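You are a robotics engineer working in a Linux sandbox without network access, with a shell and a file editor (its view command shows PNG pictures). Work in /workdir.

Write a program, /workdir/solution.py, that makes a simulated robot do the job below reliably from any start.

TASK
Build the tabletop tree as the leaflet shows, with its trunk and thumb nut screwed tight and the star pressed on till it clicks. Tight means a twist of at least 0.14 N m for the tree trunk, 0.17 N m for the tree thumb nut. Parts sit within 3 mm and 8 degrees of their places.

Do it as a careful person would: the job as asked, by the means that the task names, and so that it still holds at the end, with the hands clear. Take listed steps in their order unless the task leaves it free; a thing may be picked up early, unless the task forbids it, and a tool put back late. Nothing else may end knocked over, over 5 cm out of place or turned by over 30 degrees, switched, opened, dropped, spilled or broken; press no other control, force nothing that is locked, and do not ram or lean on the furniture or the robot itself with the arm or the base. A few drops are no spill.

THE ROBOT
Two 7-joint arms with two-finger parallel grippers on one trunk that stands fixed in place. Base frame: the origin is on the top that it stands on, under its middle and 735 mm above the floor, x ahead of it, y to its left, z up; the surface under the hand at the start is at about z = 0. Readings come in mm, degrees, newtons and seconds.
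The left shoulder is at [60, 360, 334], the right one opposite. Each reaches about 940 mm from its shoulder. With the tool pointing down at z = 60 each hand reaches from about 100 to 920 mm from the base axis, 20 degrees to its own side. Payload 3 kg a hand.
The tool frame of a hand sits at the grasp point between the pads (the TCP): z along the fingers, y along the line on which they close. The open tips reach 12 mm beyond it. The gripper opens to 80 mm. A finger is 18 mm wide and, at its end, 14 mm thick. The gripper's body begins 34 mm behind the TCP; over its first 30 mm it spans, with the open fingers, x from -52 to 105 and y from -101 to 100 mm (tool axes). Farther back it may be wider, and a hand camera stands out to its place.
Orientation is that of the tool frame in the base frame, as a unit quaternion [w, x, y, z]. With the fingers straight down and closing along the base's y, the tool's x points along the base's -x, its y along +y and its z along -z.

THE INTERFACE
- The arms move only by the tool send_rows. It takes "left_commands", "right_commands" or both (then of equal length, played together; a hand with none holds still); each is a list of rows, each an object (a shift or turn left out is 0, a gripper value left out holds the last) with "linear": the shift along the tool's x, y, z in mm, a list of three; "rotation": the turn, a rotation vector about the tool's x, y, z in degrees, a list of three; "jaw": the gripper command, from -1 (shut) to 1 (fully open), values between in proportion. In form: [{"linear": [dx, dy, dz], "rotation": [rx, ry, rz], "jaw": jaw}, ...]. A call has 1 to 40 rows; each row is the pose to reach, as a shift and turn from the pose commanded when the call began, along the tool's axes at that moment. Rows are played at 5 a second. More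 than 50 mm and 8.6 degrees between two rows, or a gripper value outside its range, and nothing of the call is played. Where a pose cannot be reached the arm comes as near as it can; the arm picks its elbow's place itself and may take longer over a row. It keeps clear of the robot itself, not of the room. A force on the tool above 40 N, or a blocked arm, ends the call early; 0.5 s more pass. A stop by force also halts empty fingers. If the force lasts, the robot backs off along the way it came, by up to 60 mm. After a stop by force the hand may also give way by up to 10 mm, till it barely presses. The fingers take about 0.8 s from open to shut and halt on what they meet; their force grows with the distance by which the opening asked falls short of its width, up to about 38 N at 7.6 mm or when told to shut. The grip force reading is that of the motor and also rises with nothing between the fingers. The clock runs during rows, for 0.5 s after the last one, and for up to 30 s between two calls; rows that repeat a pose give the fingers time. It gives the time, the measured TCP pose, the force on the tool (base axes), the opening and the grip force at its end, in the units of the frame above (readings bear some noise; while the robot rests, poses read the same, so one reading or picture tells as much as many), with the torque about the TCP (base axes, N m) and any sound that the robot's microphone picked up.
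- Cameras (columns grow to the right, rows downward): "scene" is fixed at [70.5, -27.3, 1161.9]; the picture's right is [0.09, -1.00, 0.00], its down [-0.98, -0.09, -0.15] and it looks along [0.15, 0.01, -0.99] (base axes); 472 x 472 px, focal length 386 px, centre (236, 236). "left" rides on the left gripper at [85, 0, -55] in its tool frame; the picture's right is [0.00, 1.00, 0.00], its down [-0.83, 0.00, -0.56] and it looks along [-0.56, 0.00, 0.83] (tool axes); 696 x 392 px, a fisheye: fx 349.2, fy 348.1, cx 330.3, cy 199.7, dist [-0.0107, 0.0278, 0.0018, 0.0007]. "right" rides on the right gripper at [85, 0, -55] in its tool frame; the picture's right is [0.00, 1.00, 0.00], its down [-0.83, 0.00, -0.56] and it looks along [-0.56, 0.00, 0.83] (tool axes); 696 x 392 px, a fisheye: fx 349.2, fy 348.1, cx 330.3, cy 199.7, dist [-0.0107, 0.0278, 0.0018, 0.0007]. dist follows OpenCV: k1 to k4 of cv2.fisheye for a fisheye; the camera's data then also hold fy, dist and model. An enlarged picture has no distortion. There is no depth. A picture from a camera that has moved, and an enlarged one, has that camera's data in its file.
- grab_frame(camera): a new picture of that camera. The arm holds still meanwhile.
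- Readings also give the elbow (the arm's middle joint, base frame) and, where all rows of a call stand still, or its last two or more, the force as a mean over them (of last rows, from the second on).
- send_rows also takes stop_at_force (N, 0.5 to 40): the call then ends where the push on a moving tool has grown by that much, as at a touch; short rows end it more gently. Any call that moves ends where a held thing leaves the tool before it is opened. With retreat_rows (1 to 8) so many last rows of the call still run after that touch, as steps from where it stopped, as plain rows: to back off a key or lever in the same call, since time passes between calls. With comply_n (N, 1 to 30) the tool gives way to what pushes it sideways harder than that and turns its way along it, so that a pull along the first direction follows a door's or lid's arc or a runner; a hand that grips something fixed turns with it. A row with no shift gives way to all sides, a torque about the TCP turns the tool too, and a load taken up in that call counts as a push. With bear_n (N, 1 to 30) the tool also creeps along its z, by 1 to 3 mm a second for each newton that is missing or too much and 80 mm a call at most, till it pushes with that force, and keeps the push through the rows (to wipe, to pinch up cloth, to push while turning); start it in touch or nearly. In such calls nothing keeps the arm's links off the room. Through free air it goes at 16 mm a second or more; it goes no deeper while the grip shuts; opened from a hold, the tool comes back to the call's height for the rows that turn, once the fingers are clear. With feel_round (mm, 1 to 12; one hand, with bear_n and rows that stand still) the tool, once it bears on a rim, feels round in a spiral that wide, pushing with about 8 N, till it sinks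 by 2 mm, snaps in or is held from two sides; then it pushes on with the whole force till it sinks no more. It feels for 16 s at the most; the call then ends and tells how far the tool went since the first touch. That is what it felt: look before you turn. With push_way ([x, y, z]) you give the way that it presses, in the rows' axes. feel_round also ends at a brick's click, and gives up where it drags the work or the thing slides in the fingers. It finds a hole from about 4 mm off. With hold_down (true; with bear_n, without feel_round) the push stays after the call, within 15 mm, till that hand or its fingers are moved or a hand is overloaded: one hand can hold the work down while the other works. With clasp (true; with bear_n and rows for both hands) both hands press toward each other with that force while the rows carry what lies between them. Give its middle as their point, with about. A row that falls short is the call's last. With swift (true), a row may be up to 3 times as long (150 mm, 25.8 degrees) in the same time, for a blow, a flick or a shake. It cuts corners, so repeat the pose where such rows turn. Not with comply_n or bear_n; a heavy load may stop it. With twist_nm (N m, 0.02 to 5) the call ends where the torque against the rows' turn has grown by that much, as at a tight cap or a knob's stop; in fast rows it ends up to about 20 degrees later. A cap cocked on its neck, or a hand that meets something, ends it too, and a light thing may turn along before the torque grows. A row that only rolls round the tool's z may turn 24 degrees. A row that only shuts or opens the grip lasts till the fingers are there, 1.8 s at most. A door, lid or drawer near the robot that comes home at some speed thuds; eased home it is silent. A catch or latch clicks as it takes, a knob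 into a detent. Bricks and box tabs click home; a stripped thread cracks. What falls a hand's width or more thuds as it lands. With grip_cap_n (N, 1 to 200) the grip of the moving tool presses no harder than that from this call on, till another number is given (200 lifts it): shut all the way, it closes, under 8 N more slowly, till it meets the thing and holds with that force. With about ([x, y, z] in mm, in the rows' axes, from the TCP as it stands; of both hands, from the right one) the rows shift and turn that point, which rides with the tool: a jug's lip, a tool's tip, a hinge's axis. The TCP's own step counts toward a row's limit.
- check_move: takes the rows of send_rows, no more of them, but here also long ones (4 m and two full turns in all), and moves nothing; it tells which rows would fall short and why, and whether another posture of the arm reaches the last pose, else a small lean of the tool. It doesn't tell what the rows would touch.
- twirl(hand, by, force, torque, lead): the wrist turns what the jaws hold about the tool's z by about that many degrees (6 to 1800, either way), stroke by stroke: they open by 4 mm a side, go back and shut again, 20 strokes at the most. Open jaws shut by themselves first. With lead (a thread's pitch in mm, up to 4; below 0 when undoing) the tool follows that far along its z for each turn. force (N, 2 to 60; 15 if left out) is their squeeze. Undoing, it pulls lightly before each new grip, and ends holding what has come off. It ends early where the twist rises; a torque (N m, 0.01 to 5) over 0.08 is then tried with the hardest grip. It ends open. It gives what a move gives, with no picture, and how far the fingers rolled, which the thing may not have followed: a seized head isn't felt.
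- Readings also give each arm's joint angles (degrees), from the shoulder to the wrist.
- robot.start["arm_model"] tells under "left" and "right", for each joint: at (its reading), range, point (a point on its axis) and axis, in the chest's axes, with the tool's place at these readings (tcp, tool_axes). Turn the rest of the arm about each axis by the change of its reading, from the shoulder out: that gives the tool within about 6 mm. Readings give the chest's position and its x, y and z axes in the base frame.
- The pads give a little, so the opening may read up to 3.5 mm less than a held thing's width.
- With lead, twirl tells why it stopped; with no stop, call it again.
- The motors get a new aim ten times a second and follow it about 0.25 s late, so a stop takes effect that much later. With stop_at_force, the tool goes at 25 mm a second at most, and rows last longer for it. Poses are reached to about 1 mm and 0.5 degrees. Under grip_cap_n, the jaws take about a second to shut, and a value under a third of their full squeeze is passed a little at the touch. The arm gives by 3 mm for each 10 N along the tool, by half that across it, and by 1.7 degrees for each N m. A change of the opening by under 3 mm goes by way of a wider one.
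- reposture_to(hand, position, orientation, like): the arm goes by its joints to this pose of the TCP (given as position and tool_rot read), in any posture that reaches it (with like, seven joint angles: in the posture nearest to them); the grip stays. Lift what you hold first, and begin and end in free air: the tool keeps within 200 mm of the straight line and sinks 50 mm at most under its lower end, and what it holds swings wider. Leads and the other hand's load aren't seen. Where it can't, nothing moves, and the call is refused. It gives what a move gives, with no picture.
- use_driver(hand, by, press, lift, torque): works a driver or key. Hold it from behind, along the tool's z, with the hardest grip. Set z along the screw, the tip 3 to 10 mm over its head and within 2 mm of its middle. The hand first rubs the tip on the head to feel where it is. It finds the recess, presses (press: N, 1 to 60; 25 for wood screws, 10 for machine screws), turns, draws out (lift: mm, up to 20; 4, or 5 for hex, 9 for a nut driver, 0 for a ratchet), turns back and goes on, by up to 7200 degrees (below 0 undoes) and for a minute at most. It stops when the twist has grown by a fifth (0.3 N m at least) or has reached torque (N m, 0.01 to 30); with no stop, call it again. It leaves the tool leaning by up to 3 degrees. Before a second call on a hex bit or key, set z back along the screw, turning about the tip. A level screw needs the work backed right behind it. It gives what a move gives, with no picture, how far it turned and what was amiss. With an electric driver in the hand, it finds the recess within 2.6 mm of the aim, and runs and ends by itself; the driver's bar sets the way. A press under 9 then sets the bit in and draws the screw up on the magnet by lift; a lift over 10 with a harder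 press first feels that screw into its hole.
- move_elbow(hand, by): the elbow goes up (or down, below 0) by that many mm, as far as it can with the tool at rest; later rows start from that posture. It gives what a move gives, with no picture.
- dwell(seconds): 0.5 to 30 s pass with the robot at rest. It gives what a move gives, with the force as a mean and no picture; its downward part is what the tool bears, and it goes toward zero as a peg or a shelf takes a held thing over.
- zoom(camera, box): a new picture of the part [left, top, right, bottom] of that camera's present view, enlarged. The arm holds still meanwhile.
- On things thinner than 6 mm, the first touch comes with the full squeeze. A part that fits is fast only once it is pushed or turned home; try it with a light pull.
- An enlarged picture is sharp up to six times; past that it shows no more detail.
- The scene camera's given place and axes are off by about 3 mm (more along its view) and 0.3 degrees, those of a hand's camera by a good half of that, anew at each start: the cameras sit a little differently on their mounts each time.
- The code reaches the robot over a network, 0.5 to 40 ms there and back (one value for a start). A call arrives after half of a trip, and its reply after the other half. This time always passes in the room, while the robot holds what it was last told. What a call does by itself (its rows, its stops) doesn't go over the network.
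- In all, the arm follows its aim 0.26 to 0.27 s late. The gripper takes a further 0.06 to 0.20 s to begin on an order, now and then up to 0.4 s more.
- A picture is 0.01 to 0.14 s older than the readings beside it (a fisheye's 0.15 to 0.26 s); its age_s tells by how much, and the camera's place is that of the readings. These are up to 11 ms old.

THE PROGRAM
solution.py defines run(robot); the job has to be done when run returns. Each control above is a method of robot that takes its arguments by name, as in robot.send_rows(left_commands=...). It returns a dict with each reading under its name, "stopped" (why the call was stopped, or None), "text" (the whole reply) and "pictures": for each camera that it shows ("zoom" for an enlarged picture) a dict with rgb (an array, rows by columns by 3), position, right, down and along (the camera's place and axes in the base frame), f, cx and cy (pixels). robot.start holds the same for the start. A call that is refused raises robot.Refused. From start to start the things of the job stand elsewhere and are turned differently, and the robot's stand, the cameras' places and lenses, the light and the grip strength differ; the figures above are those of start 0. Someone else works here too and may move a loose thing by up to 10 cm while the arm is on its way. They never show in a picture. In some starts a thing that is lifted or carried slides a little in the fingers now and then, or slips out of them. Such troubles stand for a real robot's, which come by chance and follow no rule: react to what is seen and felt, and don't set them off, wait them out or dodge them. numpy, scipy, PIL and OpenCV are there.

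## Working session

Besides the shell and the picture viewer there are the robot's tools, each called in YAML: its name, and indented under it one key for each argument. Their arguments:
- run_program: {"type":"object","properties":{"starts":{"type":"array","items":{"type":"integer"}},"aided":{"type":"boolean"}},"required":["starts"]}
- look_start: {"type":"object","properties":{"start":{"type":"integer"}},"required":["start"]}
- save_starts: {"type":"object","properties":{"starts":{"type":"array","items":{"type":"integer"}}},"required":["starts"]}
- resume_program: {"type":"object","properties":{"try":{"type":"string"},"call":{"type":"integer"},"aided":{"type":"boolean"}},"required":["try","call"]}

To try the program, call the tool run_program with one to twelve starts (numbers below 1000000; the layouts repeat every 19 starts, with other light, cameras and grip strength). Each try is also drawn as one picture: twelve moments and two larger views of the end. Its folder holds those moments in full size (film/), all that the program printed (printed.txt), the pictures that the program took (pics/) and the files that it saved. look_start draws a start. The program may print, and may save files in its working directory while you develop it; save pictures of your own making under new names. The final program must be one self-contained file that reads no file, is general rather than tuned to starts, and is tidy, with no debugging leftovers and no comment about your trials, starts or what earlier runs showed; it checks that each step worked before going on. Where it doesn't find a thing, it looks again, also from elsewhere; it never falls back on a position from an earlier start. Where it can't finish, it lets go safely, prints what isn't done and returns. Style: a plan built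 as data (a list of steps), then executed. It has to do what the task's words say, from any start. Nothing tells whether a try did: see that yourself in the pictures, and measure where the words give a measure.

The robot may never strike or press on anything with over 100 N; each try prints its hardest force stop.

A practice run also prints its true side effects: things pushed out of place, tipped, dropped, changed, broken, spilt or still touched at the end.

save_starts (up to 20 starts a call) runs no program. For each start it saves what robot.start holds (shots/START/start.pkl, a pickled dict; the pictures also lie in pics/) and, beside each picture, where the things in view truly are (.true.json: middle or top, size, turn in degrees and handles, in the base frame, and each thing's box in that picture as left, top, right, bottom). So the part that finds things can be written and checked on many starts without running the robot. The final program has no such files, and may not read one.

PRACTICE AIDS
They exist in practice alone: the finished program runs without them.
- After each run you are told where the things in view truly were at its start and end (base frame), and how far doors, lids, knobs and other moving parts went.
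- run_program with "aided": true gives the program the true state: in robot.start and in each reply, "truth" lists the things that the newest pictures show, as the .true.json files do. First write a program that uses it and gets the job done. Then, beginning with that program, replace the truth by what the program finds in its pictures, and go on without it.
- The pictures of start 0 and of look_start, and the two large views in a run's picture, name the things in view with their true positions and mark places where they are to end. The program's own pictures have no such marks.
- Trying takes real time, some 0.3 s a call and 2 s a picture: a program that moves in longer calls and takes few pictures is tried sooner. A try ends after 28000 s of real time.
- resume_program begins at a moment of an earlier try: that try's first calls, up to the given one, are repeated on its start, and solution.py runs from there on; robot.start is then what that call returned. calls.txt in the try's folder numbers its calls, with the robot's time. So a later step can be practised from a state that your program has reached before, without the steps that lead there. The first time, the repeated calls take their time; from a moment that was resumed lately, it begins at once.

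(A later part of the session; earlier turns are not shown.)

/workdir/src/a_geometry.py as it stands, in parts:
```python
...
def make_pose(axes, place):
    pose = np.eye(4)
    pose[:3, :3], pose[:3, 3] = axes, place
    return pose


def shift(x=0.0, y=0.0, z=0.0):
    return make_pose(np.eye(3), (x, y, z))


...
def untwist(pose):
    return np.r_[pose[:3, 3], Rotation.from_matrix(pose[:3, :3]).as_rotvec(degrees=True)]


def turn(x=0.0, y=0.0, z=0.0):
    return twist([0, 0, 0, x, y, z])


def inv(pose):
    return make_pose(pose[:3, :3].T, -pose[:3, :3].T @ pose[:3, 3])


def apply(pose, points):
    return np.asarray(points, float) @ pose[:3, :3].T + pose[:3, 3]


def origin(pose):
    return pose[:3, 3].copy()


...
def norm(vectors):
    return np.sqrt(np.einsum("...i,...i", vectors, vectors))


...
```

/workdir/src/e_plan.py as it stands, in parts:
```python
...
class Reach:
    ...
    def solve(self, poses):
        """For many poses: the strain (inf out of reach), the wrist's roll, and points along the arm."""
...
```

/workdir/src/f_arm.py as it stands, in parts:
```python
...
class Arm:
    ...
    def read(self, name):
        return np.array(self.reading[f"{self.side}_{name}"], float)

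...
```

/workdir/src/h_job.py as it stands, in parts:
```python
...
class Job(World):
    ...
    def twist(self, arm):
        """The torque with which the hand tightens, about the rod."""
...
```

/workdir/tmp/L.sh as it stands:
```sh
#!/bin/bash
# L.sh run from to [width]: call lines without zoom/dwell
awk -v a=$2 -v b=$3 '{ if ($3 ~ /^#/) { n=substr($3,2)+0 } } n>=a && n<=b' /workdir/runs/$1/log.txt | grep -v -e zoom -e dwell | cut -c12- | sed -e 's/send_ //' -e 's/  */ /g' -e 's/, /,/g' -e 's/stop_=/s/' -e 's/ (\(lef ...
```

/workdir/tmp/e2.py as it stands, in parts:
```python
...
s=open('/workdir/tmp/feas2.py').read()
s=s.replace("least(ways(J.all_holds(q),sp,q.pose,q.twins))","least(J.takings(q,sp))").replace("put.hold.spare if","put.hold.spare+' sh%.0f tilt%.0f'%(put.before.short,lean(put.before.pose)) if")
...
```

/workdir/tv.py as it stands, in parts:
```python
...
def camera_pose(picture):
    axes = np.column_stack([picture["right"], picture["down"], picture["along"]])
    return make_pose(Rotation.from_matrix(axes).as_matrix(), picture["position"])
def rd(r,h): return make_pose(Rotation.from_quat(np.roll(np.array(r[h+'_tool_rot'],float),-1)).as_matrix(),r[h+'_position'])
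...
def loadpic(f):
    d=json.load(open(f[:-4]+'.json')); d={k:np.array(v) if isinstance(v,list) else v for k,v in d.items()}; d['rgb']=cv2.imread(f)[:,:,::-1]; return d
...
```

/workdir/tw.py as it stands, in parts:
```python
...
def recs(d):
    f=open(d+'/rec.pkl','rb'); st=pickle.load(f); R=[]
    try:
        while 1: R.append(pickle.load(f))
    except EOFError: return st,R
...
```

```bash
cd /workdir && cat tmp/mock.py; cat > tmp/t4.py <<'E'
exec(open('/workdir/tw.py').read())
st,R=recs('runs/019_start0')
for h in ('left','right'):
  for k,v in st['arm_model'][h].items(): print(h,k,np.round(np.array(v,float),2).tolist())
t=None
for d in ('runs/019_start0','runs/019_start2'):
  st,R=recs(d); prev=st
  for i,(n,k,r) in enumerate(R,1):
    if isinstance(r,dict) and 't' in r:
        if n=='reposture_to': h=k['hand']; print(i,round(r['t']-prev['t'],1),np.round(np.array(r[h+'_joint angles'])-prev[h+'_joint angles']).astype(int),r['text'].split('\n')[0][:60])
        prev=r
E
python3 tmp/t4.py | cut -c1-400 | head -36
```

```text
"""dry run with a perfect kinematic robot and no vision: catches python errors"""
exec(open('/workdir/tw.py').read())
import inspect,textwrap
exec(open('/workdir/src/e_plan.py').read().split('    def solve(self, poses):')[1].split('    def wide')[0].join(['class R2(Reach):\n    def solve(self, poses):','']).replace('return np.where(sound, strain, np.inf), roll, np.stack(balls, 1)','return room'))
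class Mock:
    class Refused(Exception): pass
    def __init__(s): s.start=st; s.r={k:v for k,v in st.items() if k!='pictures'}; s.P={}; s.rows=0; s.calls=0; s.J=None; s.minair=[]
    def out(s,h,P,stopped=None):
        s.calls+=1; s.P[h]=P; a=s.J.arms[h=='right']; r=dict(s.r); r[h+'_position']=origin(P).tolist(); r[h+'_tool_rot']=np.roll(Rotation.from_matrix(P[:3,:3]).as_quat(),1).tolist()
        strain,roll,balls=a.reach.solve(P[None]); q=list(r[h+'_joint angles']); q[6]=roll[0]*a.reach.side; q[2]=0; r[h+'_joint angles']=q; r[h+'_elbow']=balls[0,-1].tolist(); r[h+'_wrist_force']=[0,0,0]; r[h+'_ft_torque']=[0,0,0.3]
        r['stopped']=stopped; r['text']='click'; s.r=r; return r
    def pose(s,h): return s.P.get(h,s.J.arms[h=='right'].pose)
    def send_rows(s,**k):
        h='left' if 'left_commands' in k else 'right'; R=k[h+'_commands']; P0=s.pose(h); assert 0<len(R)<=40; prev=P0; s.rows+=len(R); a=s.J.arms[h=='right']
        Ps=np.array([P0@twist(r['linear']+r['rotation']) for r in R])
        for P in Ps:
            d=untwist(inv(prev)@P); assert norm(d[:3])<50 and norm(d[3:])<8.6,d; prev=P
        bad=np.isinf(a.reach.solve(Ps)[0])
        if bad.any(): print('   unreachable',h,bad.sum(),'of',len(R),origin(Ps[bad][0]).round(),R2.solve(a.reach,Ps[bad]).min(1).round(1),'from',origin(P0).round(),'to',origin(Ps[-1]).round(),sys._getframe(4).f_code.co_name,sys._getframe(5).f_code.co_name)
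        if 'jaw' in R[-1]:
            g=(R[-1]['jaw']+1)*40; f=sys._getframe(3); s.r[h+'_finger_gap']=f.f_locals['width'] if f.f_code.co_name=='grip' else g
        stop='x' if 'twist_nm' in k or (k.get('stop_at_force') and s.r[h+'_finger_gap']==0) else None
        return s.out(h,prev,stop)
    def reposture_to(s,hand,position,orientation,like): s.rows+=30; return s.out(hand,make_pose(Rotation.from_quat(np.roll(orientation,-1)).as_matrix(),position))
    def twirl(s,hand,**k): s.r[hand+'_finger_gap']+=8; return s.out(hand,s.pose(hand),'hard')
    def dwell(s,seconds): return dict(s.r,stopped=None)
    def move_elbow(s,hand,by): return s.out(hand,s.pose(hand))
Arm.look=lambda *a:None
World.sight=lambda s,arm,part,tool:s.stereo(arm,part,tool,12)
World.sight_tip=lambda s,arm,tool:s.stereo(arm,Thing(ROD_TIP if s.on_rod(s.parts[0]) else STUD,s.seat(s.parts[0])),tool,14,s.parts[0])
World.sight_held=lambda *a:None
def fr(s,part,*a): part.pose=s.seat(part); return True
World.find_on_rod=fr
World.look_for=lambda *a:print('   look_for')
for n in sys.argv[1:]:
    W=world(int(n)); plan=make_plan(); M=Mock(); J=M.J=Job(M,[p[1] for p in plan]); J.floor,J.fixtures,J.base=W.floor,W.fixtures,W.base
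    for a,b in zip(J.parts,W.parts): a.pose=b.pose
    if n=='17': p=J.parts[11]; p.pose=shift(139,63,0)@turn(z=-78)@p.rests[1]
    t0=time.time(); print('layout',n)
    for step in plan:
        if not J.carry_out(*step): print('FAILED',step[1].name); step[1].placed=True; step[1].pose=J.seat(step[1])
    J.withdraw(); print('  rows',M.rows,'calls',M.calls,'cpu %.0f'%(time.time()-t0),flush=True)
left at [9.03, 4.05, 5.33, 113.9, -0.42, 62.08, 14.54]
left range [[-164.0, 164.0], [-99.0, 99.0], [-164.0, 164.0], [6.0, 174.0], [-164.0, 164.0], [-33.0, 179.0], [-209.0, 119.0]]
left point [[60.0, 360.0, 0.0], [60.0, 360.0, 0.0], [82.0, 356.5, 315.2], [161.7, 336.1, 309.5], [527.7, 241.8, 202.5], [527.7, 241.8, 202.5], [612.9, 219.7, 95.5]]
left axis [[0.0, 0.0, -1.0], [0.16, 0.99, 0.0], [-0.07, 0.01, -1.0], [0.25, 0.97, -0.01], [-0.86, 0.22, 0.47], [0.25, 0.97, 0.0], [0.0, 0.0, 1.0]]
left slides [0.0, 0.0, 0.0, 0.0, 0.0, 0.0, 0.0]
left tcp [612.9, 219.7, -4.5]
left tool_axes [[-1.0, 0.0, 0.0], [0.0, 1.0, 0.0], [0.0, 0.0, -1.0]]
right at [4.83, -25.56, 4.53, 142.65, 2.2, 62.84, 7.92]
right range [[-164.0, 164.0], [-99.0, 99.0], [-164.0, 164.0], [6.0, 174.0], [-164.0, 164.0], [-33.0, 179.0], [-209.0, 119.0]]
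right point [[60.0, -360.0, 0.0], [60.0, -360.0, 0.0], [-75.8, -371.5, 285.1], [-2.5, -358.7, 320.6], [372.8, -303.3, 218.7], [372.8, -303.3, 218.7], [460.0, -291.2, 111.7]]
right axis [[0.0, 0.0, 1.0], [-0.08, 1.0, 0.0], [-0.43, -0.04, 0.9], [-0.16, 0.99, -0.03], [0.88, 0.12, -0.46], [-0.14, 0.99, 0.0], [0.0, 0.0, -1.0]]
right slides [0.0, 0.0, 0.0, 0.0, 0.0, 0.0, 0.0]
right tcp [460.0, -291.2, 11.7]
right tool_axes [[-1.0, 0.0, -0.0], [0.0, 1.0, 0.0], [0.0, 0.0, -1.0]]
3 2.0 [ -4  -6  -9 -43  -5  49 -12] t: 4.6
14 2.1 [-11   3 -11 -42 -14  16 -22] t: 12.9
52 2.0 [-21   1 -14 -48  -8  47  22] t: 99.5
72 2.0 [-26 -42 -39  -6   3  46  38] t: 400.7
75 1.8 [  2 -23  -9 -32 -40  16 -48] t: 406.6
96 3.5 [-48 -56   5  11 -47  18 119] t: 453.9
130 2.1 [-41   2 -20 -50  21  33  58] t: 514.5
169 3.2 [-88 -33  62 -12 -27  40  40] t: 587.7
208 3.9 [-92  -4  54 -28   9  29 134] t: 660.1
216 2.0 [-41  -6  13 -35  -5  20 -32] t: 671.5
3 2.0 [-20 -25  -9 -25  -3  50 -28] t: 5.2
14 2.1 [-12   3 -11 -42 -14  16 -22] t: 13.7
52 2.7 [-25 -30 -27 -19  -4  49  18] t: 104.7
79 5.0 [-29 -18 -16 -32  -6  51 181] t: 951.6
82 2.2 [ -4 -39 -25 -15 -49  30 -65] t: 958.0
91 2.0 [ -9   3 -13 -42 -14  15 -20] t: 967.9
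100 13.4 [-10   2 -12 -42 -14  16 -21] t: 989.0
124 2.0 [-22 -30 -30 -19  -4  49  38] t: 1529.6
127 2.1 [ -2 -34 -18 -21 -46  25 -58] t: 1535.8
230 3.9 [-42 -56   7  12 -38   5 134] t: 1690.7
265 2.2 [-43 -33 -20 -19  33  40  62] t: 1754.2
409 2.0 [-32 -39 -40 -11  28  25  44] t: 2021.5
```

```bash
cd /workdir && rm -rf tmp/src_019 && cp -r src tmp/src_019 && cat > tmp/t5.py <<'E'
exec(open('/workdir/tw.py').read())
class K:
    def __init__(s,model,chest):
        s.angles,s.axes,s.points=np.array(model['at']),np.array(model['axis']),np.array(model['point'])+chest
        s.tool=make_pose(np.transpose(model['tool_axes']),np.add(model['tcp'],chest))
    def forward(s,angles):
        pose,points,axes=np.eye(4),[],[]
        for point,axis,angle in zip(s.points,s.axes,angles-s.angles):
            points.append(apply(pose,point)); axes.append(pose[:3,:3]@axis)
            pose=pose@shift(*point)@turn(*axis*angle)@shift(*-point)
        return pose@s.tool,np.array(points),np.array(axes)
    def follow(s,q,pose,w=1,damp=1e-3,n=6):
        for _ in range(n):
            T,p,a=s.forward(q); J=np.hstack([np.cross(np.radians(a),origin(T)-p)/4,a]).T
            e=np.r_[(origin(pose)-origin(T))/4,untwist(pose@inv(T))[3:]]
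            Jw=J*w; d=w*(Jw.T@np.linalg.solve(Jw@Jw.T+damp*np.eye(6),e)); q=q+d/max(1,abs(d).max()/15)
        return q
if __name__=='__main__':
  for d,i in (('runs/019_start7',300),('runs/019_start0',132),('runs/019_start0',135),('runs/019_start0',143),('runs/019_start0',168),('runs/019_start2',754),('runs/019_start2',631),('runs/019_start2',620),('runs/019_start2',422)):
    st,R=recs(d); n,k,r=R[i-1]; h='left' if 'left_commands' in k else 'right'; A=K(st['arm_model'][h],st['chest position'])
    p=next(x[2] for x in R[i-2::-1] if h+'_position' in x[2]); q=np.array(p[h+'_joint angles']); P0=rd(p,h); print('from',q.round(), 'fk err',untwist(inv(A.forward(q)[0])@P0))
    best=None
    for row in k[h+'_commands']:
        P=P0@twist(row['linear']+row['rotation']); q=A.follow(q,P); e=norm(origin(P)-r[h+'_position'])
        if best is None or e<best[0]: best=e,q
    print('   sim',best[1].round(),'real',np.round(r[h+'_joint angles']))
E
python3 tmp/t5.py
```

```text
from [ -1. -34.  -4.  94.  -2. 120.  -5.] fk err [ 0.12 -0.26 -0.27 -0.03 -0.09  0.1 ]
   sim [ 27. -48. -33. 161.  -6.  59. -78.] real [ 22. -48. -28. 161.  -3.  60. -77.]
from [ -0. -34.  -4.  93.  -2. 120.  -4.] fk err [ 0.13 -0.27 -0.43  0.06 -0.06 -0.03]
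   sim [ 103.   -2.  -77.  163.   78.   26. -143.] real [  96.   -2.  -70.  163.   78.   27. -143.]
from [  95.   -2.  -70.  163.   77.   27. -143.] fk err [-0.06 -0.06  0.05 -0.01  0.03 -0.1 ]
   sim [  88.   22.  -67.  149.   83.   49. -143.] real [  86.   21.  -65.  149.   82.   47. -142.]
from [  86.   26.  -59.  156.   97.   48. -154.] fk err [ 0.29  0.3  -0.1  -0.02  0.04 -0.05]
   sim [105.  30. -60. 117.  73.  45. -90.] real [105.  30. -60. 117.  72.  45. -90.]
from [  97.   34.  -51.  121.   84.   42. -104.] fk err [-0.08  0.4   0.03 -0.11 -0.01 -0.07]
   sim [125.  -8. -77. 118.  19.  43. -55.] real [138.  12. -97. 116.  44.  52. -70.]
from [  33.   -5.   16.  148.  -22.   28. -113.] fk err [ 0.14  0.1   0.13  0.02  0.   -0.01]
   sim [ 49.  24.  31. 131. -65.  55. -36.] real [ 50.  24.  30. 130. -65.  55. -35.]
from [ 23.  15.   3. 151. -36.  25. -29.] fk err [-0.36 -0.46 -0.21  0.13 -0.1   0.  ]
   sim [  38.   -5.   11.  149.  -23.   28. -112.] real [  38.   -4.   10.  148.  -22.   28. -112.]
from [  1. -34.  -4.  94.  -3. 120.  -5.] fk err [-0.1   0.51 -0.05 -0.1  -0.01 -0.1 ]
   sim [ 24.   1.   7. 160. -27.  30. -34.] real [ 24.   1.   7. 160. -27.  30. -34.]
from [  6.  27.  -2. 136.   2.   8.   1.] fk err [ 0.33  0.17  0.33 -0.07  0.03 -0.02]
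   sim [   5.   10.   10.  156.   35.   14. -109.] real [   6.   10.   10.  156.   35.   15. -109.]
```

```bash
cd /workdir && cat > tmp/t4.py <<'E'
exec(open('/workdir/tw.py').read())
ims=[]
for s in (0,17):
    p=loadpic(f'shots/{s}/pics/000_scene.png'); C=camera_pose(p); k=4
    im=cv2.resize(p['rgb'][:,:,::-1].copy(),None,fx=k,fy=k,interpolation=cv2.INTER_CUBIC)
    def px(P): l=apply(inv(C),P); return ((p['f']*l[...,:2]/l[...,2:]+(p['cx'],p['cy'])+.5)*k).astype(int)
    for x in range(-150,201,50):
        for y in range(-100,101,50): cv2.circle(im,tuple(px(np.array([x,y,0.])).tolist()),2,(0,0,255) if x==0 or y==0 else (0,255,255),-1)
    for z in range(0,1000,100): cv2.circle(im,tuple(px(np.array([0,0,z*1.])).tolist()),3,(255,0,255),-1)
    ims.append(im[1000:1880,600:1300])
cv2.imwrite('tmp/m.png',np.hstack(ims))
E
python3 tmp/t4.py
```

```text
(no output)
```

View /workdir/tmp/m.png

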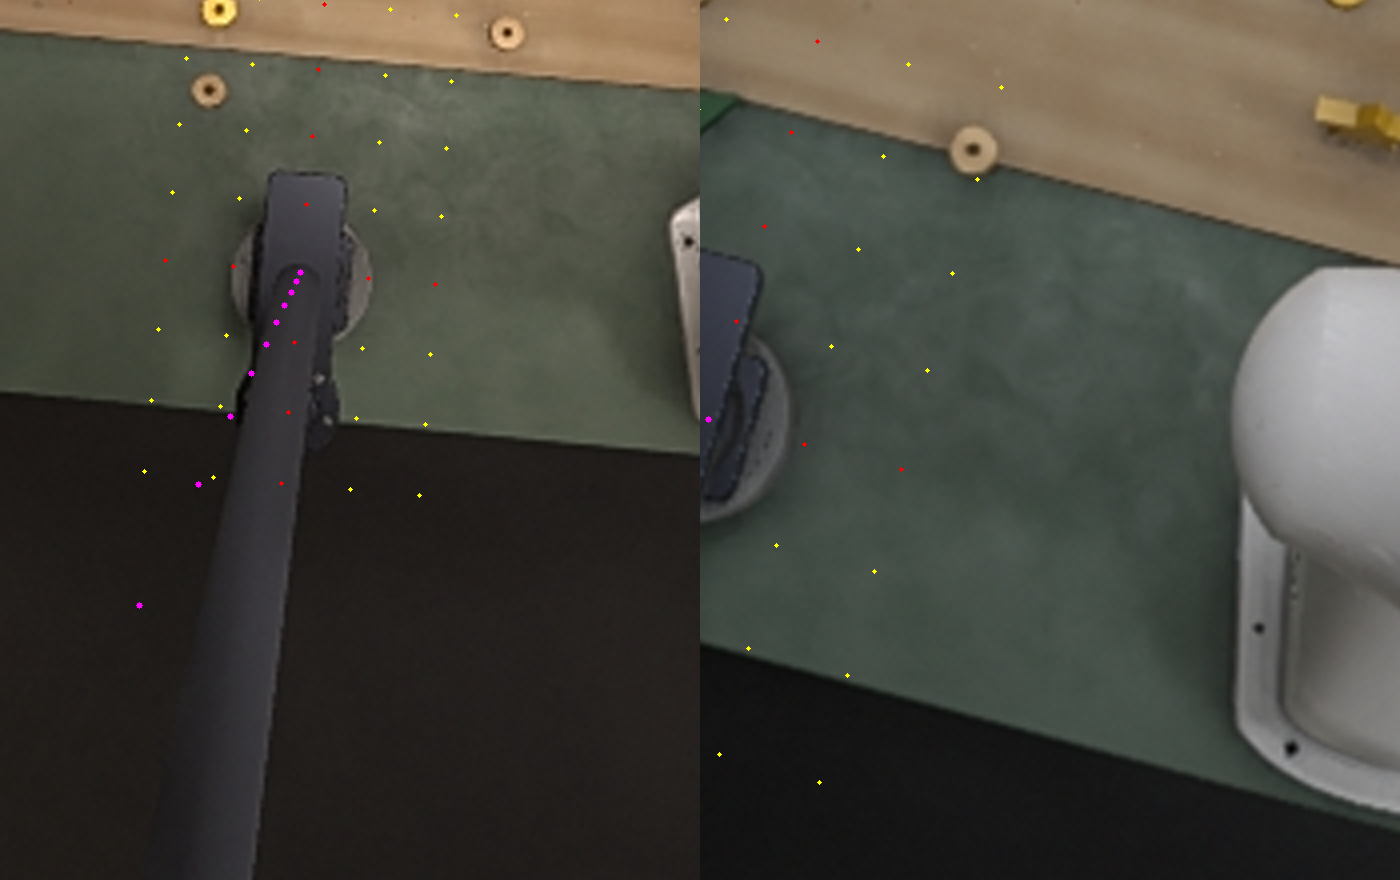

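```bash
cd /workdir && ls runs/019_start0/film runs/019_start0/pics | head -30; cat runs/019_start0/printed.txt | cut -c1-300; python3 - <<'E'
import cv2,numpy as np
a=cv2.imread('/workdir/start0/pics/000_scene.png'); b=cv2.imread('/workdir/runs/019_start0/film.png'); print(a.shape,b.shape)
a=cv2.resize(a,(472,472)); 
cv2.imwrite('/workdir/tmp/m.png',np.hstack([cv2.resize(a[120:280,200:360],(640,640),interpolation=cv2.INTER_CUBIC),cv2.resize(b[700:836,290:426],(640,640),interpolation=cv2.INTER_CUBIC)]))
E
```

```text
runs/019_start0/film:
00_0s.png
01_19s.png
02_49s.png
03_71s.png
04_100s.png
05_117s.png
06_187s.png
07_392s.png
08_461s.png
09_542s.png
10_601s.png
11_671s.png

runs/019_start0/pics:
000_left.json
000_left.png
000_right.json
000_right.png
000_scene.json
000_scene.png
007_zoom.json
007_zoom.png
008_zoom.json
008_zoom.png
009_zoom.json
009_zoom.png
010_zoom.json
010_zoom.png
013_zoom.json
bead: the left arm was stopped: stopped in row 2 (left hand): the arm was blocked; the commanded pose is now the measured one
bead: the left arm was stopped: stopped in row 6 (left hand): the arm was blocked (forearm on something outside); the commanded pose is now the measured one
Not done: bead, long dark bough, long pale bough, bead, short dark bough, short pale bough, bead, shortest dark bough, shortest pale bough, thumb nut, star
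(472, 472, 3) (1000, 1280, 3)
```

View /workdir/tmp/m.png

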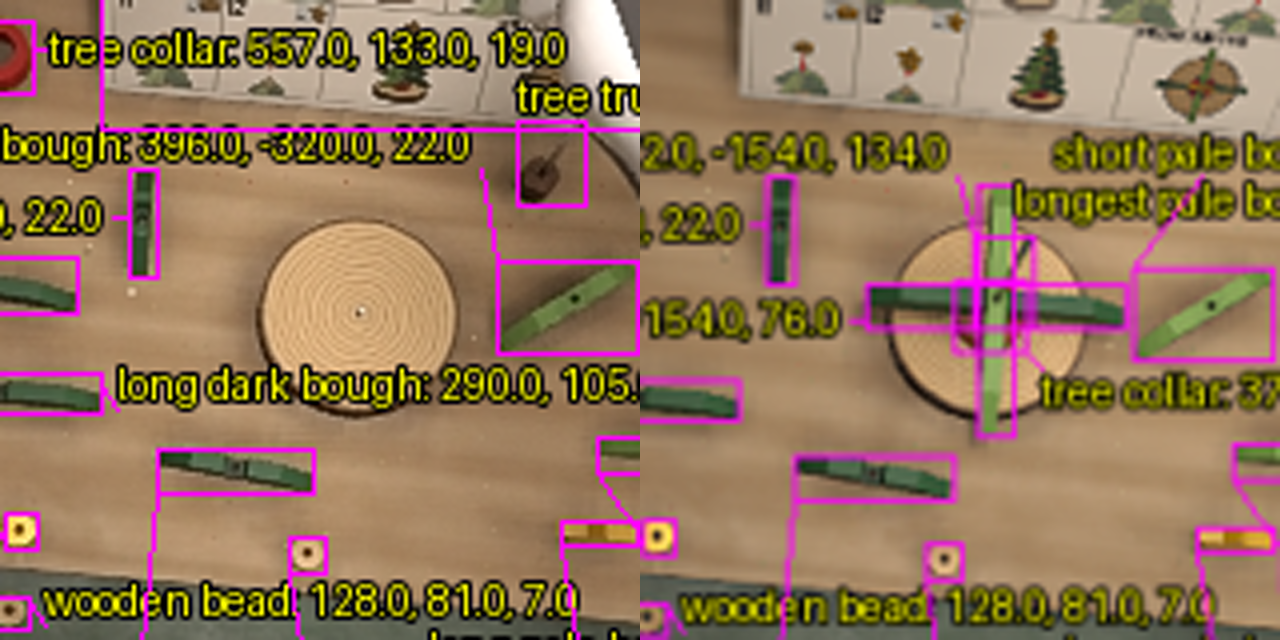

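```bash
cd /workdir && cat > tmp/t4.py <<'E'
exec(open('/workdir/tw.py').read())
for s in (0,2,7,13,16,17,18):
    st,R=recs(f'runs/019_start{s}'); last=None; out=[]; tw=0; t=0
    for i,(n,k,r) in enumerate(R[:260],1):
        if not isinstance(r,dict): continue
        if n=='twirl': tw+=1
        T={t['name']:t for t in r.get('truth') or []}
        if 'base' in T and 'tree trunk' in T:
            c=(T['base']['yaw'],T['base']['centre'][:2],T['tree trunk']['centre'][2],T['tree trunk']['yaw'])
            if c!=last: out.append('%d%s tw%d:%d(%d,%d) z%d y%d'%(i,n[0],tw,c[0],*c[1],c[2],c[3]))
            last=c
    print(s,' | '.join(out[:14]))
E
python3 tmp/t4.py; tmp/L.sh 019_start7 36 100 210 | grep -v '^[a-z]' | cut -c1-200
```

```text
0 
2 
7 
13 
16 
17 
18 
 #36 r n3 p[286.6,-171.6,44.8] F[-0.5,-0.6,-0.3] Tz0.01 gap23.0 j-2 
 #37 r n14 p[510.6,72.4,62.5] F[0.5,-0.1,0.6] Tz-0.01 gap23.0 j-42 
 #38 r n9 s4 p[507.6,71.2,31.5] F[0.4,-0.4,-0.9] Tz0.02 gap23.0 j-40 
 #39 r n14 s2.5 p[506.6,71.8,24.1] F[-0.1,1.2,0.7] Tz0.00 gap23.0 j-39 ST 9: FORCE
 #40 r n1 p[505.6,72.3,24.0] F[-1.0,0.0,0.2] Tz-0.03 gap37.1 j-39 
 #41 r n2 p[506.6,73.4,67.8] F[0.3,0.0,0.0] Tz0.03 gap37.1 j-42 
 #42 r n1 p[506.4,73.5,67.7] F[0.3,0.0,0.5] Tz-0.04 gap80.0 j-42 
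 #43 r n12 p[524.7,-193.2,200.9] F[0.1,-0.2,0.3] Tz0.00 gap80.0 j-39 
 #46 r n7 p[593.6,-229.3,192.3] F[0.1,-1.1,0.1] Tz0.00 gap80.0 j-43 
 #49 r n8 p[538.4,-239.0,236.0] F[0.6,-0.4,0.9] Tz0.01 gap20.5 j-40 
 #50 r n7 s4 p[540.9,-240.1,210.4] F[-0.3,-0.4,-0.3] Tz0.00 gap20.5 j-40 
 #51 r n9 s3 p[541.4,-240.1,192.9] F[-0.1,-0.2,0.5] Tz-0.01 gap20.5 j-39 
 #52 r n1 p[541.8,-240.2,192.9] F[0.3,1.0,0.2] Tz0.04 gap4.8 j-39 
 #53 r n3 p[542.2,-239.9,212.1] F[0.6,0.4,-0.9] Tz0.00 gap4.8 j-40 
 #54 r n8 p[462.9,-118.1,262.2] F[0.3,0.6,-1.0] Tz0.03 gap4.8 j-47 
 #57 r n5 p[384.4,-98.6,262.4] F[0.6,0.4,-0.5] Tz0.01 gap4.8 j-44 
 #61 r n5 p[420.4,-110.2,238.9] F[1.4,0.1,-0.5] Tz-0.03 gap4.8 j-45 
 #62 r n2 p[420.6,-109.4,231.4] F[-0.3,-0.5,-0.7] Tz-0.06 gap4.8 j-45 
 #63 r n10 s3.5 p[421.2,-110.8,224.3] F[0.4,1.3,0.1] Tz0.00 gap4.8 j-45 
 #64 r n8 s4 p[420.9,-110.4,222.2] F[-1.4,1.4,1.1] Tz0.02 gap4.8 j-45 ST 4: FORCE
 #65 r n8 s4 p[420.3,-110.3,222.0] F[0.4,1.2,0.5] Tz-0.03 gap4.8 j-44 ST 4: FORCE
 #66 twirl r n0 by=200 force=20 lead=1 p[419.6,-110.8,221.4] F[-0.3,0.7,0.4] Tz0.06 gap12.2 j-28 fingers rolled: 200.0 | strokes: 3
 #67 r n2 p[419.2,-108.5,263.4] F[-0.5,-0.6,0.2] Tz-0.04 gap12.2 j-29 
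 #68 r n7 p[420.5,-110.6,396.9] F[0.0,-0.5,0.0] Tz0.01 gap12.2 j-31 
 #69 repos r n0 p[329.9,-399.7,700.4] F[-0.1,0.3,-0.3] Tz0.00 gap12.2 j-5 
 #70 r n19 p[471.8,-160.8,76.3] F[-0.1,0.6,-0.4] Tz0.03 gap0.0 j27 
 #71 r n19 s3 p[472.5,-158.5,49.6] F[-0.4,0.1,1.0] Tz-0.01 gap0.0 j26 ST 15: FORCE
 #72 r n8 bear_=18 p[473.8,-158.0,49.4] F[-0.7,1.0,16.1] Tz-0.04 gap0.0 j26 
 #73 l n19 p[422.7,-109.3,345.6] F[-0.6,-0.2,0.6] Tz-0.01 gap20.4 j-36 
 #74 l n3 p[460.4,-107.1,284.7] F[0.7,-0.6,-0.4] Tz0.03 gap20.4 j-37 
 #77 l n3 p[383.8,-111.0,287.1] F[0.2,-0.4,-0.1] Tz0.00 gap20.4 j-32 
 #80 l n3 p[418.5,-111.9,260.2] F[0.6,-0.9,0.4] Tz0.00 gap20.4 j-33 
 #81 l n12 s3 p[419.0,-114.5,224.8] F[-0.1,1.1,0.0] Tz-0.04 gap20.4 j-32 
 #82 twirl l n0 by=1800 force=20 torqu=0.2 lead=1 p[419.3,-108.7,223.8] F[0.0,-0.5,-0.3] Tz0.01 gap11.5 j-208 fingers rolled: 1090.0 | strokes: 7
 #83 twirl l n0 by=1800 force=20 torqu=0.2 lead=1 p[419.2,-109.0,226.3] F[0.2,-0.3,-1.0] Tz-0.03 gap12.1 j-201 fingers rolled: 1070.0 | strokes: 7
 #84 twirl l n0 by=1800 force=20 torqu=0.2 lead=1 p[419.7,-110.7,226.9] F[-0.2,0.1,-0.1] Tz0.00 gap11.8 j-70 fingers rolled: 373.0 | strokes: 7 | stopped: it turns too hard,or the strokes slip,at abou
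 #85 l n7 p[419.6,-110.5,227.4] F[-0.1,0.3,0.3] Tz0.02 gap11.8 j-30 
 #86 l n2 p[420.8,-110.3,267.7] F[-0.2,0.1,0.0] Tz0.02 gap11.8 j-32 
 #87 l n6 p[424.2,-109.9,401.4] F[-0.1,-0.2,0.1] Tz-0.02 gap11.8 j-35 
 #88 repos l n0 p[331.2,399.4,700.2] F[-0.7,-0.2,0.0] Tz0.02 gap11.8 j-5 
 #89 r n2 p[473.4,-158.0,83.9] F[0.2,0.9,0.1] Tz0.01 gap0.0 j28 
 #90 r n11 p[473.4,-158.3,400.4] F[-0.2,-0.8,-0.4] Tz-0.01 gap0.0 j48 
 #91 repos r n0 p[329.6,-400.2,700.1] F[-0.6,0.2,0.0] Tz0.01 gap0.0 j-5 
 #92 l n26 p[443.8,-86.1,116.9] F[0.5,1.0,-0.7] Tz0.06 gap49.7 j-140 
 #93 l n15 s4 p[442.8,-87.1,62.4] F[0.3,0.2,-0.3] Tz0.00 gap49.7 j-144 
 #94 l n13 s3 p[424.2,-104.6,63.2] F[0.0,0.5,0.8] Tz0.03 gap49.7 j-144 
 #95 l n2 p[424.3,-104.5,63.4] F[-0.1,-0.7,-0.1] Tz0.02 gap49.7 j-144 
 #96 l n1 p[424.5,-104.6,63.4] F[-0.6,-0.9,-0.6] Tz-0.03 gap26.6 j-144 
 #97 l n24 bear_=8 twist=0.24000000000000002 p[426.5,-107.9,62.7] F[-2.8,2.5,5.9] Tz0.22 gap26.5 j-149 
 #98 l n1 p[426.3,-107.8,60.1] F[-0.5,-0.7,0.2] Tz-0.01 gap40.6 j-149 
 #99 l n2 p[451.0,-102.0,58.4] F[-0.6,-0.4,-0.3] Tz0.04 gap40.6 j-149 
 #100 l n14 p[445.6,-94.7,122.4] F[0.1,0.0,0.8] Tz0.02 gap49.6 j-142 
```

```bash
cd /workdir && cat > tmp/t4.py <<'E'
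exec(open('/workdir/tw.py').read())
st,R=recs('runs/019_start7'); print({t['name'] for n,k,r in R if isinstance(r,dict) for t in r.get('truth') or []})
for s in (0,2,7,13,16,17,18):
    st,R=recs(f'runs/019_start{s}'); last=None; out=[]; tw=0; t=0
    for i,(n,k,r) in enumerate(R[:260],1):
        if not isinstance(r,dict): continue
        if n=='twirl': tw+=1
        T={t['name'].split()[-1]:t for t in r.get('truth') or []}
        if 'base' in T and 'trunk' in T:
            c=(T['base']['yaw'],T['base']['centre'][:2],T['trunk']['centre'][2],T['trunk']['yaw'])
            if c!=last: out.append('%d%s tw%d:%d(%d,%d) z%d y%d'%(i,n[0],tw,c[0],*c[1],c[2],c[3]))
            last=c
    print(s,' | '.join(out[:14]))
E
python3 tmp/t4.py; for s in 0 2 13 16 18; do echo $s; grep twirl runs/019_start$s/log.txt | sed -e 's/.*#//' -e 's/twirl . n0 by=//' -e 's/force=20//' -e 's/torqu=0.2 lead=1//' -e 's/F\[.*fingers rolled//' | cut -c1-190 | head -7; done
```

```text
{'long dark bough', 'small satin ribbon spool', 'short dark bough', 'tree thumb nut', 'long pale bough', 'tree project board', 'shortest pale bough', 'tree collar', 'longest pale bough', 'shortest dark bough', 'wooden bead', 'tree star', 'thin jute mesh roll', 'longest dark bough', 'tree trunk', 'leaflet', 'round log base', 'short pale bough'}
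0 21s tw0:-90(370,-160) z108 y-90 | 37s tw0:-90(370,-160) z178 y-72 | 40s tw0:-90(370,-160) z179 y-72 | 44s tw0:-90(370,-160) z153 y-72 | 45s tw0:-90(370,-160) z146 y-72 | 46s tw0:-90(370,-160) z138 y-72 | 47s tw0:-90(370,-160) z137 y-72 | 48s tw0:-90(370,-160) z137 y-71 | 49t tw1:-124(372,-153) z136 y101 | 73s tw5:-124(371,-153) z134 y-86 | 80s tw5:-124(372,-154) z134 y-86 | 81s tw5:-124(372,-154) z134 y-105 | 88d tw5:-124(372,-154) z134 y-106
2 37s tw0:-90(420,40) z177 y-72 | 40s tw0:-90(420,40) z180 y-72 | 44s tw0:-90(420,40) z151 y-73 | 45s tw0:-90(420,40) z146 y-72 | 46s tw0:-90(420,40) z139 y-73 | 47s tw0:-90(420,40) z137 y-73 | 49t tw1:-98(419,44) z136 y89 | 101s tw13:-97(417,45) z134 y-56 | 104s tw13:-98(417,45) z134 y-56 | 111s tw13:-97(417,45) z134 y-56 | 113t tw14:-98(417,45) z134 y-56 | 115t tw16:-99(416,45) z134 y-57 | 116t tw17:-101(413,47) z134 y-60 | 117t tw18:-102(412,48) z134 y-61
7 21s tw0:-90(420,-110) z108 y-90 | 54s tw0:-90(420,-110) z177 y-68 | 61s tw0:-90(420,-110) z154 y-68 | 62s tw0:-90(420,-110) z146 y-68 | 63s tw0:-90(420,-110) z139 y-68 | 64s tw0:-90(420,-110) z137 y-67 | 66t tw1:-90(420,-110) z136 y101 | 89s tw4:-90(420,-110) z134 y-45 | 96s tw4:-90(419,-110) z134 y-45 | 97s tw4:-90(419,-110) z134 y-63 | 98s tw4:-90(419,-110) z134 y-64 | 104s tw4:-90(420,-111) z134 y-64 | 105s tw4:-90(420,-111) z134 y-67 | 106s tw4:-90(420,-111) z134 y-68
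13 37s tw0:-90(420,-60) z177 y-66 | 40s tw0:-90(420,-60) z178 y-67 | 44s tw0:-90(420,-60) z153 y-67 | 45s tw0:-90(420,-60) z146 y-67 | 46s tw0:-90(420,-60) z139 y-67 | 47s tw0:-90(420,-60) z137 y-67 | 49t tw1:-100(416,-55) z136 y93 | 80s tw9:-98(414,-56) z134 y-55 | 85s tw9:-99(415,-54) z134 y-55 | 86s tw9:-99(416,-54) z134 y-67 | 92s tw9:-99(416,-54) z134 y-68 | 102s tw9:-99(416,-53) z134 y-69 | 107s tw9:-99(416,-53) z134 y-70 | 118s tw9:-99(416,-54) z134 y-70
16 21s tw0:-90(420,-110) z108 y-90 | 37s tw0:-90(420,-110) z180 y-69 | 44s tw0:-90(420,-110) z149 y-68 | 45s tw0:-90(420,-110) z145 y-68 | 46s tw0:-90(420,-110) z138 y-68 | 47s tw0:-90(420,-110) z137 y-68 | 49t tw1:-113(422,-104) z136 y102 | 71s tw3:-114(423,-104) z134 y-71 | 78s tw3:-114(423,-105) z134 y-71 | 79s tw3:-114(423,-105) z134 y-92 | 82d tw3:-114(424,-105) z134 y-92 | 127s tw3:-114(424,-106) z134 y-92 | 128s tw3:-114(228,-33) z134 y-92 | 129s tw3:-114(228,-33) z174 y-92
17 21s tw0:-90(370,-110) z108 y-90 | 37s tw0:-90(370,-110) z178 y-66 | 44s tw0:-90(370,-110) z151 y-66 | 45s tw0:-90(370,-110) z145 y-66 | 46s tw0:-90(370,-110) z144 y-67 | 51s tw0:-90(370,-110) z145 y-67 | 52s tw0:-90(370,-110) z144 y-67 | 53s tw0:-90(370,-110) z145 y-67 | 54s tw0:-90(370,-110) z144 y-67 | 57s tw0:-90(370,-110) z145 y-67 | 58s tw0:-90(370,-110) z138 y-68 | 59s tw0:-90(370,-110) z137 y-68 | 61t tw1:-96(369,-108) z136 y93 | 82s tw2:-96(369,-108) z134 y-56
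18 21s tw0:-90(370,-160) z108 y-90 | 37s tw0:-90(370,-160) z177 y-81 | 38d tw0:-90(370,-160) z176 y-81 | 40s tw0:-90(370,-160) z176 y-82 | 44s tw0:-90(370,-160) z155 y-82 | 45s tw0:-90(370,-160) z147 y-82 | 46s tw0:-90(370,-160) z140 y-82 | 47s tw0:-90(370,-160) z137 y-82 | 49t tw1:-93(370,-159) z136 y78 | 83s tw13:-96(371,-155) z134 y-65
0
49 200  lead=1 p[371.1, -156.6, 222.2] : 200.0 | strokes: 3
65 1800   p[371.9, -153.0, 222.6] : 1080.0 | strokes: 7
66 1800   p[370.4, -151.0, 225.8] : 1080.0 | strokes: 7
67 1800   p[370.6, -152.7, 226.7] : 626.0 | strokes: 9
68 1800   p[370.1, -152.4, 228.4] : 695.0 | strokes: 7 | stopped: it turns too hard, or the strokes slip, at about 0.16 N m
2
49 200  lead=1 p[419.2, 42.2, 221.5] : 200.0 | strokes: 3
65 1800   p[419.6, 44.5, 222.9] : 1040.0 | strokes: 7
66 1800   p[418.8, 44.2, 221.7] : 1070.0 | strokes: 7
67 1800   p[423.4, 44.1, 221.1] : 1080.0 | strokes: 7
68 1800   p[418.8, 44.6, 222.4] : 1080.0 | strokes: 7
69 1800   p[418.6, 44.3, 223.8] : 1080.0 | strokes: 7
70 1800   p[416.9, 44.2, 226.9] : 1080.0 | strokes: 7
13
49 200  lead=1 p[417.3, -59.0, 221.4] : 200.0 | strokes: 3
65 1800   p[415.3, -55.5, 222.4] : 1050.0 | strokes: 7
66 1800   p[412.7, -54.3, 225.7] : 1080.0 | strokes: 7
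67 1800   p[413.1, -56.0, 226.8] : 1080.0 | strokes: 7
68 1800   p[413.9, -55.6, 227.4] : 465.0 | strokes: 9
69 1800   p[413.9, -55.2, 229.1] : 840.0 | strokes: 8
70 1800   p[414.0, -56.5, 231.4] : 721.0 | strokes: 8
16
49 200  lead=1 p[418.3, -107.3, 222.4] : 200.0 | strokes: 3
65 1800   p[421.9, -103.5, 220.4] : 1080.0 | strokes: 7
66 1800   p[422.1, -103.5, 222.2] : 817.0 | strokes: 9 | stopped: it turns too hard, or the strokes slip, at about 0.15 N m
18
49 200  lead=1 p[370.3, -158.8, 220.9] : 200.0 | strokes: 3
65 1800   p[370.5, -156.8, 219.3] : 1080.0 | strokes: 7
66 1800   p[368.8, -157.2, 220.6] : 1080.0 | strokes: 7
67 1800   p[369.2, -158.3, 222.9] : 890.0 | strokes: 6
68 1800   p[373.1, -159.1, 226.0] : 1080.0 | strokes: 7
69 1800   p[371.1, -154.1, 228.7] : 1080.0 | strokes: 7
70 1800   p[370.7, -154.9, 230.9] : 1080.0 | strokes: 7
```

```bash
cd /workdir && tmp/L.sh 019_start13 81 150 120 | grep -v -e '^[a-su-z]' | sed -e 's/bear_=8//' -e 's/twist=0.24000000000000002/tw/' | cut -c1-100 | head -60;  python3 - <<'E'
exec(open('/workdir/tw.py').read())
for s in (13,2):
    st,R=recs(f'runs/019_start{s}'); last=None; out=[]
    for i,(n,k,r) in enumerate(R[:228],1):
        if not isinstance(r,dict) or i<(80 if s==13 else 128): continue
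        T={t['name'].split()[-1]:t for t in r.get('truth') or []}
        if 'base' in T and 'trunk' in T:
            c=(T['base']['yaw'],T['trunk']['yaw'])
            if c!=last: out.append('%d:%d/%d'%(i,*c))
            last=c
    print(s,' '.join(out))
E
```

```text
 #81 r n7 p[441.4,-72.8,119.8] F[-0.7,0.5,-0.1] Tz0.02 gap49.7 j-161 
 #82 r n15 s4 p[444.9,-69.8,59.8] F[0.0,0.0,-0.5] Tz0.01 gap49.7 j-165 
 #83 r n13 s3 p[423.2,-57.7,60.0] F[0.4,0.4,-0.7] Tz0.00 gap49.7 j-165 
 #84 r n2 p[423.1,-57.8,59.9] F[0.0,0.3,-0.1] Tz-0.01 gap49.7 j-165 
 #85 r n1 p[422.7,-58.2,59.7] F[-1.0,-1.7,0.1] Tz0.01 gap27.0 j-165 
 #86 r n24  tw p[421.8,-59.3,59.7] F[-1.1,-2.3,-0.2] Tz-0.06 gap27.0 j-161 ST 14: the torq
 #87 r n4  p[421.8,-59.3,59.6] F[-1.1,-0.9,6.3] Tz0.15 gap27.0 j-161 
twist [cpu 0.0] 0.090
 #92 r n4  p[421.8,-59.3,59.6] F[-1.6,-1.1,9.8] Tz0.23 gap27.0 j-161 
twist [cpu 0.0] 0.120
 #97 r n4  p[421.8,-59.3,59.6] F[-0.6,0.3,7.2] Tz0.23 gap27.0 j-161 
twist [cpu 0.0] 0.140
 #102 r n4  p[421.8,-59.3,59.6] F[-2.2,-1.1,7.2] Tz0.22 gap27.0 j-160 
twist [cpu 0.0] 0.147
 #107 r n4  p[421.8,-59.3,59.6] F[-2.9,-2.0,10.0] Tz0.20 gap27.0 j-160 
twist [cpu 0.0] 0.164
 #112 r n1 p[421.7,-60.0,57.1] F[-0.8,-0.4,-0.8] Tz0.04 gap40.8 j-160 
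 #113 r n2 p[438.6,-78.9,57.3] F[0.2,-0.3,-0.1] Tz-0.03 gap40.8 j-161 
 #114 r n17 p[449.1,-63.2,120.9] F[0.2,-1.4,-0.1] Tz0.02 gap49.9 j-166 
 #115 r n16 s4 p[446.4,-62.5,60.5] F[0.5,0.6,-0.7] Tz0.00 gap49.9 j-169 
 #116 r n13 s3 p[422.5,-55.6,61.2] F[-0.1,-0.2,0.9] Tz0.02 gap49.9 j-169 
 #117 r n2 p[422.6,-55.7,61.1] F[0.1,-0.6,0.5] Tz0.02 gap49.9 j-169 
 #118 r n1 p[422.7,-55.4,61.1] F[0.7,1.3,-0.4] Tz-0.05 gap26.5 j-169 
 #119 r n24  tw p[422.6,-55.7,61.1] F[-0.4,0.9,0.5] Tz-0.13 gap26.5 j-168 ST 8: the torque
 #120 r n4  p[422.6,-55.8,61.1] F[-1.3,-0.9,8.1] Tz0.22 gap26.5 j-168 
twist [cpu 0.0] 0.137
 #125 r n4  p[422.7,-55.8,61.1] F[-1.4,-1.2,7.1] Tz0.16 gap26.5 j-167 
twist [cpu 0.0] 0.129
 #130 r n4  p[422.7,-55.9,61.1] F[-2.8,-0.2,8.2] Tz0.14 gap26.5 j-167 
twist [cpu 0.0] 0.133
 #135 r n4  p[422.8,-55.9,61.1] F[-1.8,0.0,7.0] Tz0.27 gap26.5 j-166 
twist [cpu 0.0] 0.144
 #140 r n4  p[422.8,-56.0,61.1] F[-1.9,-1.5,10.0] Tz0.17 gap26.5 j-166 
twist [cpu 0.0] 0.146
 #145 r n1 p[422.5,-56.5,58.5] F[-0.3,-0.6,0.5] Tz-0.02 gap40.6 j-166 
 #146 r n2 p[445.3,-65.9,59.6] F[-0.3,-0.2,-0.9] Tz-0.01 gap40.6 j-166 
 #147 r n2 p[445.1,-65.2,99.6] F[-0.8,-0.6,-0.5] Tz-0.01 gap40.6 j-164 
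 #148 r n13 p[444.8,-66.9,399.7] F[0.3,0.0,0.3] Tz0.00 gap40.6 j-139 
 #149 repos r n0 p[329.5,-400.4,699.7] F[0.4,0.6,0.1] Tz0.01 gap40.6 j-4 
 #150 l n19 p[466.2,33.9,260.5] F[1.0,0.8,0.5] Tz0.02 gap50.6 j-137 
13 80:-98/-55 85:-99/-55 86:-99/-67 92:-99/-68 102:-99/-69 107:-99/-70 119:-99/-72 120:-99/-73 125:-99/-74 135:-99/-75 140:-99/-76 155:-100/-76 156:-99/-76 203:-100/-76
2 128:-102/-61 134:-103/-72 140:-103/-73 145:-103/-74 155:-103/-75 183:-103/-76 200:-103/-79 206:-103/-80 211:-103/-81 217:-104/-81 221:-104/-82
```

```bash
cd /workdir && tmp/L.sh 019_start16 100 140 250 | cut -c1-250; python3 - <<'E'
exec(open('/workdir/tw.py').read())
st,R=recs(f'runs/019_start16')
for i,(n,k,r) in enumerate(R,1):
    if isinstance(r,dict) and 114<i<131:
        T={t['name'].split()[-1]:t for t in r.get('truth') or []}
        if 'star' in T: print(i,T['star']['centre'],T['star']['foot_top_z'],T['star']['yaw'],T['star']['tilt'],T.get('trunk',{}).get('foot_top_z'))
E
```

```text
sight [cpu 1.8] star [ 270.9 -290.7 45.5] y-90.2 err [ 0.9 -0.7 0.5] yaw -0.2 tilt 0.0/0 like [0.8,0.81,0.81]
 #101 l n7 p[269.9,-289.8,97.5] F[0.2,0.0,-0.3] Tz0.01 gap26.0 j-23 
 #102 l n7 s4 p[271.3,-291.2,69.2] F[0.8,-0.5,-0.3] Tz-0.06 gap26.0 j-23 
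 #103 l n9 s3 p[271.3,-291.5,50.9] F[-0.1,0.1,-0.7] Tz-0.03 gap26.0 j-23 
 #104 l n1 p[271.0,-291.5,50.8] F[-2.6,0.6,0.7] Tz0.02 gap11.4 j-23 
 #105 l n3 p[272.0,-291.3,70.9] F[-0.4,-0.3,0.1] Tz-0.04 gap11.4 j-22 
take [cpu 2.4] star
 #106 l n16 p[385.1,-105.8,266.2] F[0.7,0.3,0.1] Tz0.00 gap11.4 j-36 
 #109 l n7 p[464.0,-105.9,265.5] F[0.7,-0.2,0.2] Tz0.00 gap11.4 j-45 
sight_tip [cpu 2.4] base [ 424.6 -105.8 23. ] y0.0 err [ 0.6 -0.8 -4. ] yaw -66.0 tilt 0.0/0 tyaw -114.0 agr [0.4,0.42] trunk err [ 0.6 -0.8 0.5] yaw -88.0 tilt 0.0/0
sight_held [cpu 0.3] change [-0.4 -0.1 0.2 -0.2 0.3 -0. ] err [0.1 0.2 0.3] yaw 0.2 tilt 0.3/1 agr [0.85,0.79]
 #113 l n6 p[424.4,-107.1,275.8] F[0.1,-0.7,0.2] Tz-0.03 gap11.4 j-41 
 #114 l n2 p[424.4,-107.5,268.4] F[0.5,-0.5,0.5] Tz0.00 gap11.4 j-41 
 #115 l n10 s3.5 p[423.3,-106.6,261.3] F[0.8,0.5,0.2] Tz0.01 gap11.4 j-40 
enter [cpu 3.6] left c0.5 hold[ 1.2 -0.1 32.9 0.2 0.3 0. ] w12 at[ 424.6 -105.7 221. ] short0 peck [0. 0. 0.]
 #116 l n3 p[424.0,-106.3,259.9] F[0.9,-0.2,-0.5] Tz0.00 gap11.4 j-41 
 #117 l n3 p[424.0,-106.2,257.5] F[-0.4,0.1,0.2] Tz-0.01 gap11.4 j-41 
 #118 l n3 p[424.0,-106.3,257.1] F[-0.3,0.1,2.1] Tz0.01 gap11.4 j-41 
 #119 l n3 p[423.7,-106.8,256.1] F[-0.4,2.6,2.6] Tz0.01 gap11.4 j-40 heard: snap
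 #120 l n3 p[423.7,-106.7,256.0] F[-0.8,1.9,5.1] Tz0.06 gap11.4 j-40 
 #121 l n3 p[423.7,-106.7,256.0] F[-1.7,2.1,8.2] Tz0.04 gap11.4 j-40 
 #122 l n3 p[423.8,-106.9,255.9] F[-1.9,2.3,11.4] Tz0.01 gap11.4 j-40 
 #123 l n3 p[423.8,-106.8,255.9] F[-1.0,0.4,14.6] Tz0.01 gap11.4 j-40 
 #124 l n3 p[424.0,-107.1,255.9] F[-3.7,5.2,17.7] Tz0.01 gap11.4 j-40 
 #125 l n3 p[424.0,-107.1,255.8] F[-2.3,3.3,19.8] Tz0.01 gap11.4 j-40 
 #126 l n3 p[424.0,-106.9,255.8] F[-2.3,0.9,21.1] Tz0.02 gap11.4 j-40 
 #127 l n3 p[424.2,-107.3,255.8] F[-5.0,4.7,25.5] Tz-0.01 gap11.4 j-40 
PRINT star: the left hand fell short
carry_out [cpu 8.4] False
 #128 l n17 p[228.5,-36.4,254.5] F[-0.2,0.5,-2.3] Tz0.04 gap11.3 j-20 stops so far: 1,the hardest at 40 N | ST 14: the force on the tool passed its limit at 40 N (the readings are from after the stop); the commanded pose is now the measured one
 #129 l n2 p[228.1,-37.3,294.7] F[-0.6,-0.1,-4.2] Tz0.01 gap11.4 j-20 stops so far: 1,the hardest at 40 N
 #130 l n4 p[228.5,-37.8,398.3] F[0.4,-0.1,-3.7] Tz-0.03 gap11.8 j-20 stops so far: 1,the hardest at 40 N
 #131 repos l n0 p[330.0,399.9,700.3] F[0.1,0.1,-3.9] Tz0.01 gap11.8 j-5 stops so far: 1,the hardest at 40 N
END cpu 56 rss 311
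115 [423.0, -105.0, 255.0] [227.0, 284.0] -90.0 1 [35.0, 232.0]
116 [424.0, -105.0, 254.0] [226.0, 282.0] -90.0 1 [35.0, 232.0]
117 [424.0, -105.0, 252.0] [224.0, 280.0] -90.0 1 [35.0, 232.0]
118 [424.0, -105.0, 251.0] [223.0, 280.0] -90.0 1 [35.0, 232.0]
119 [424.0, -106.0, 250.0] [222.0, 278.0] -90.0 0 [35.0, 232.0]
120 [424.0, -105.0, 250.0] [222.0, 278.0] -90.0 0 [35.0, 232.0]
121 [424.0, -105.0, 250.0] [222.0, 278.0] -90.0 0 [35.0, 232.0]
122 [424.0, -106.0, 250.0] [222.0, 278.0] -90.0 0 [35.0, 232.0]
123 [424.0, -105.0, 250.0] [222.0, 278.0] -90.0 0 [35.0, 232.0]
124 [424.0, -106.0, 250.0] [222.0, 278.0] -90.0 0 [35.0, 232.0]
125 [424.0, -106.0, 250.0] [222.0, 278.0] -90.0 0 [35.0, 232.0]
126 [424.0, -105.0, 250.0] [222.0, 278.0] -90.0 0 [35.0, 232.0]
127 [424.0, -106.0, 250.0] [222.0, 278.0] -90.0 0 [35.0, 232.0]
128 [228.0, -34.0, 251.0] [222.0, 279.0] -90.0 0 [35.0, 233.0]
129 [228.0, -35.0, 290.0] [262.0, 319.0] -90.0 1 [75.0, 273.0]
130 [229.0, -35.0, 394.0] [366.0, 423.0] -90.0 0 [179.0, 376.0]
```

```bash
cd /workdir && grep -n 'STEP 7' runs/019_start13/log.txt; tmp/L.sh 019_start13 440 999 170 | sed -n '/STEP 7/,$p' | tail -n +8 | cut -c1-170 | head -48
```

```text
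504:2319  1227 STEP 7 bead (after call 419)
```

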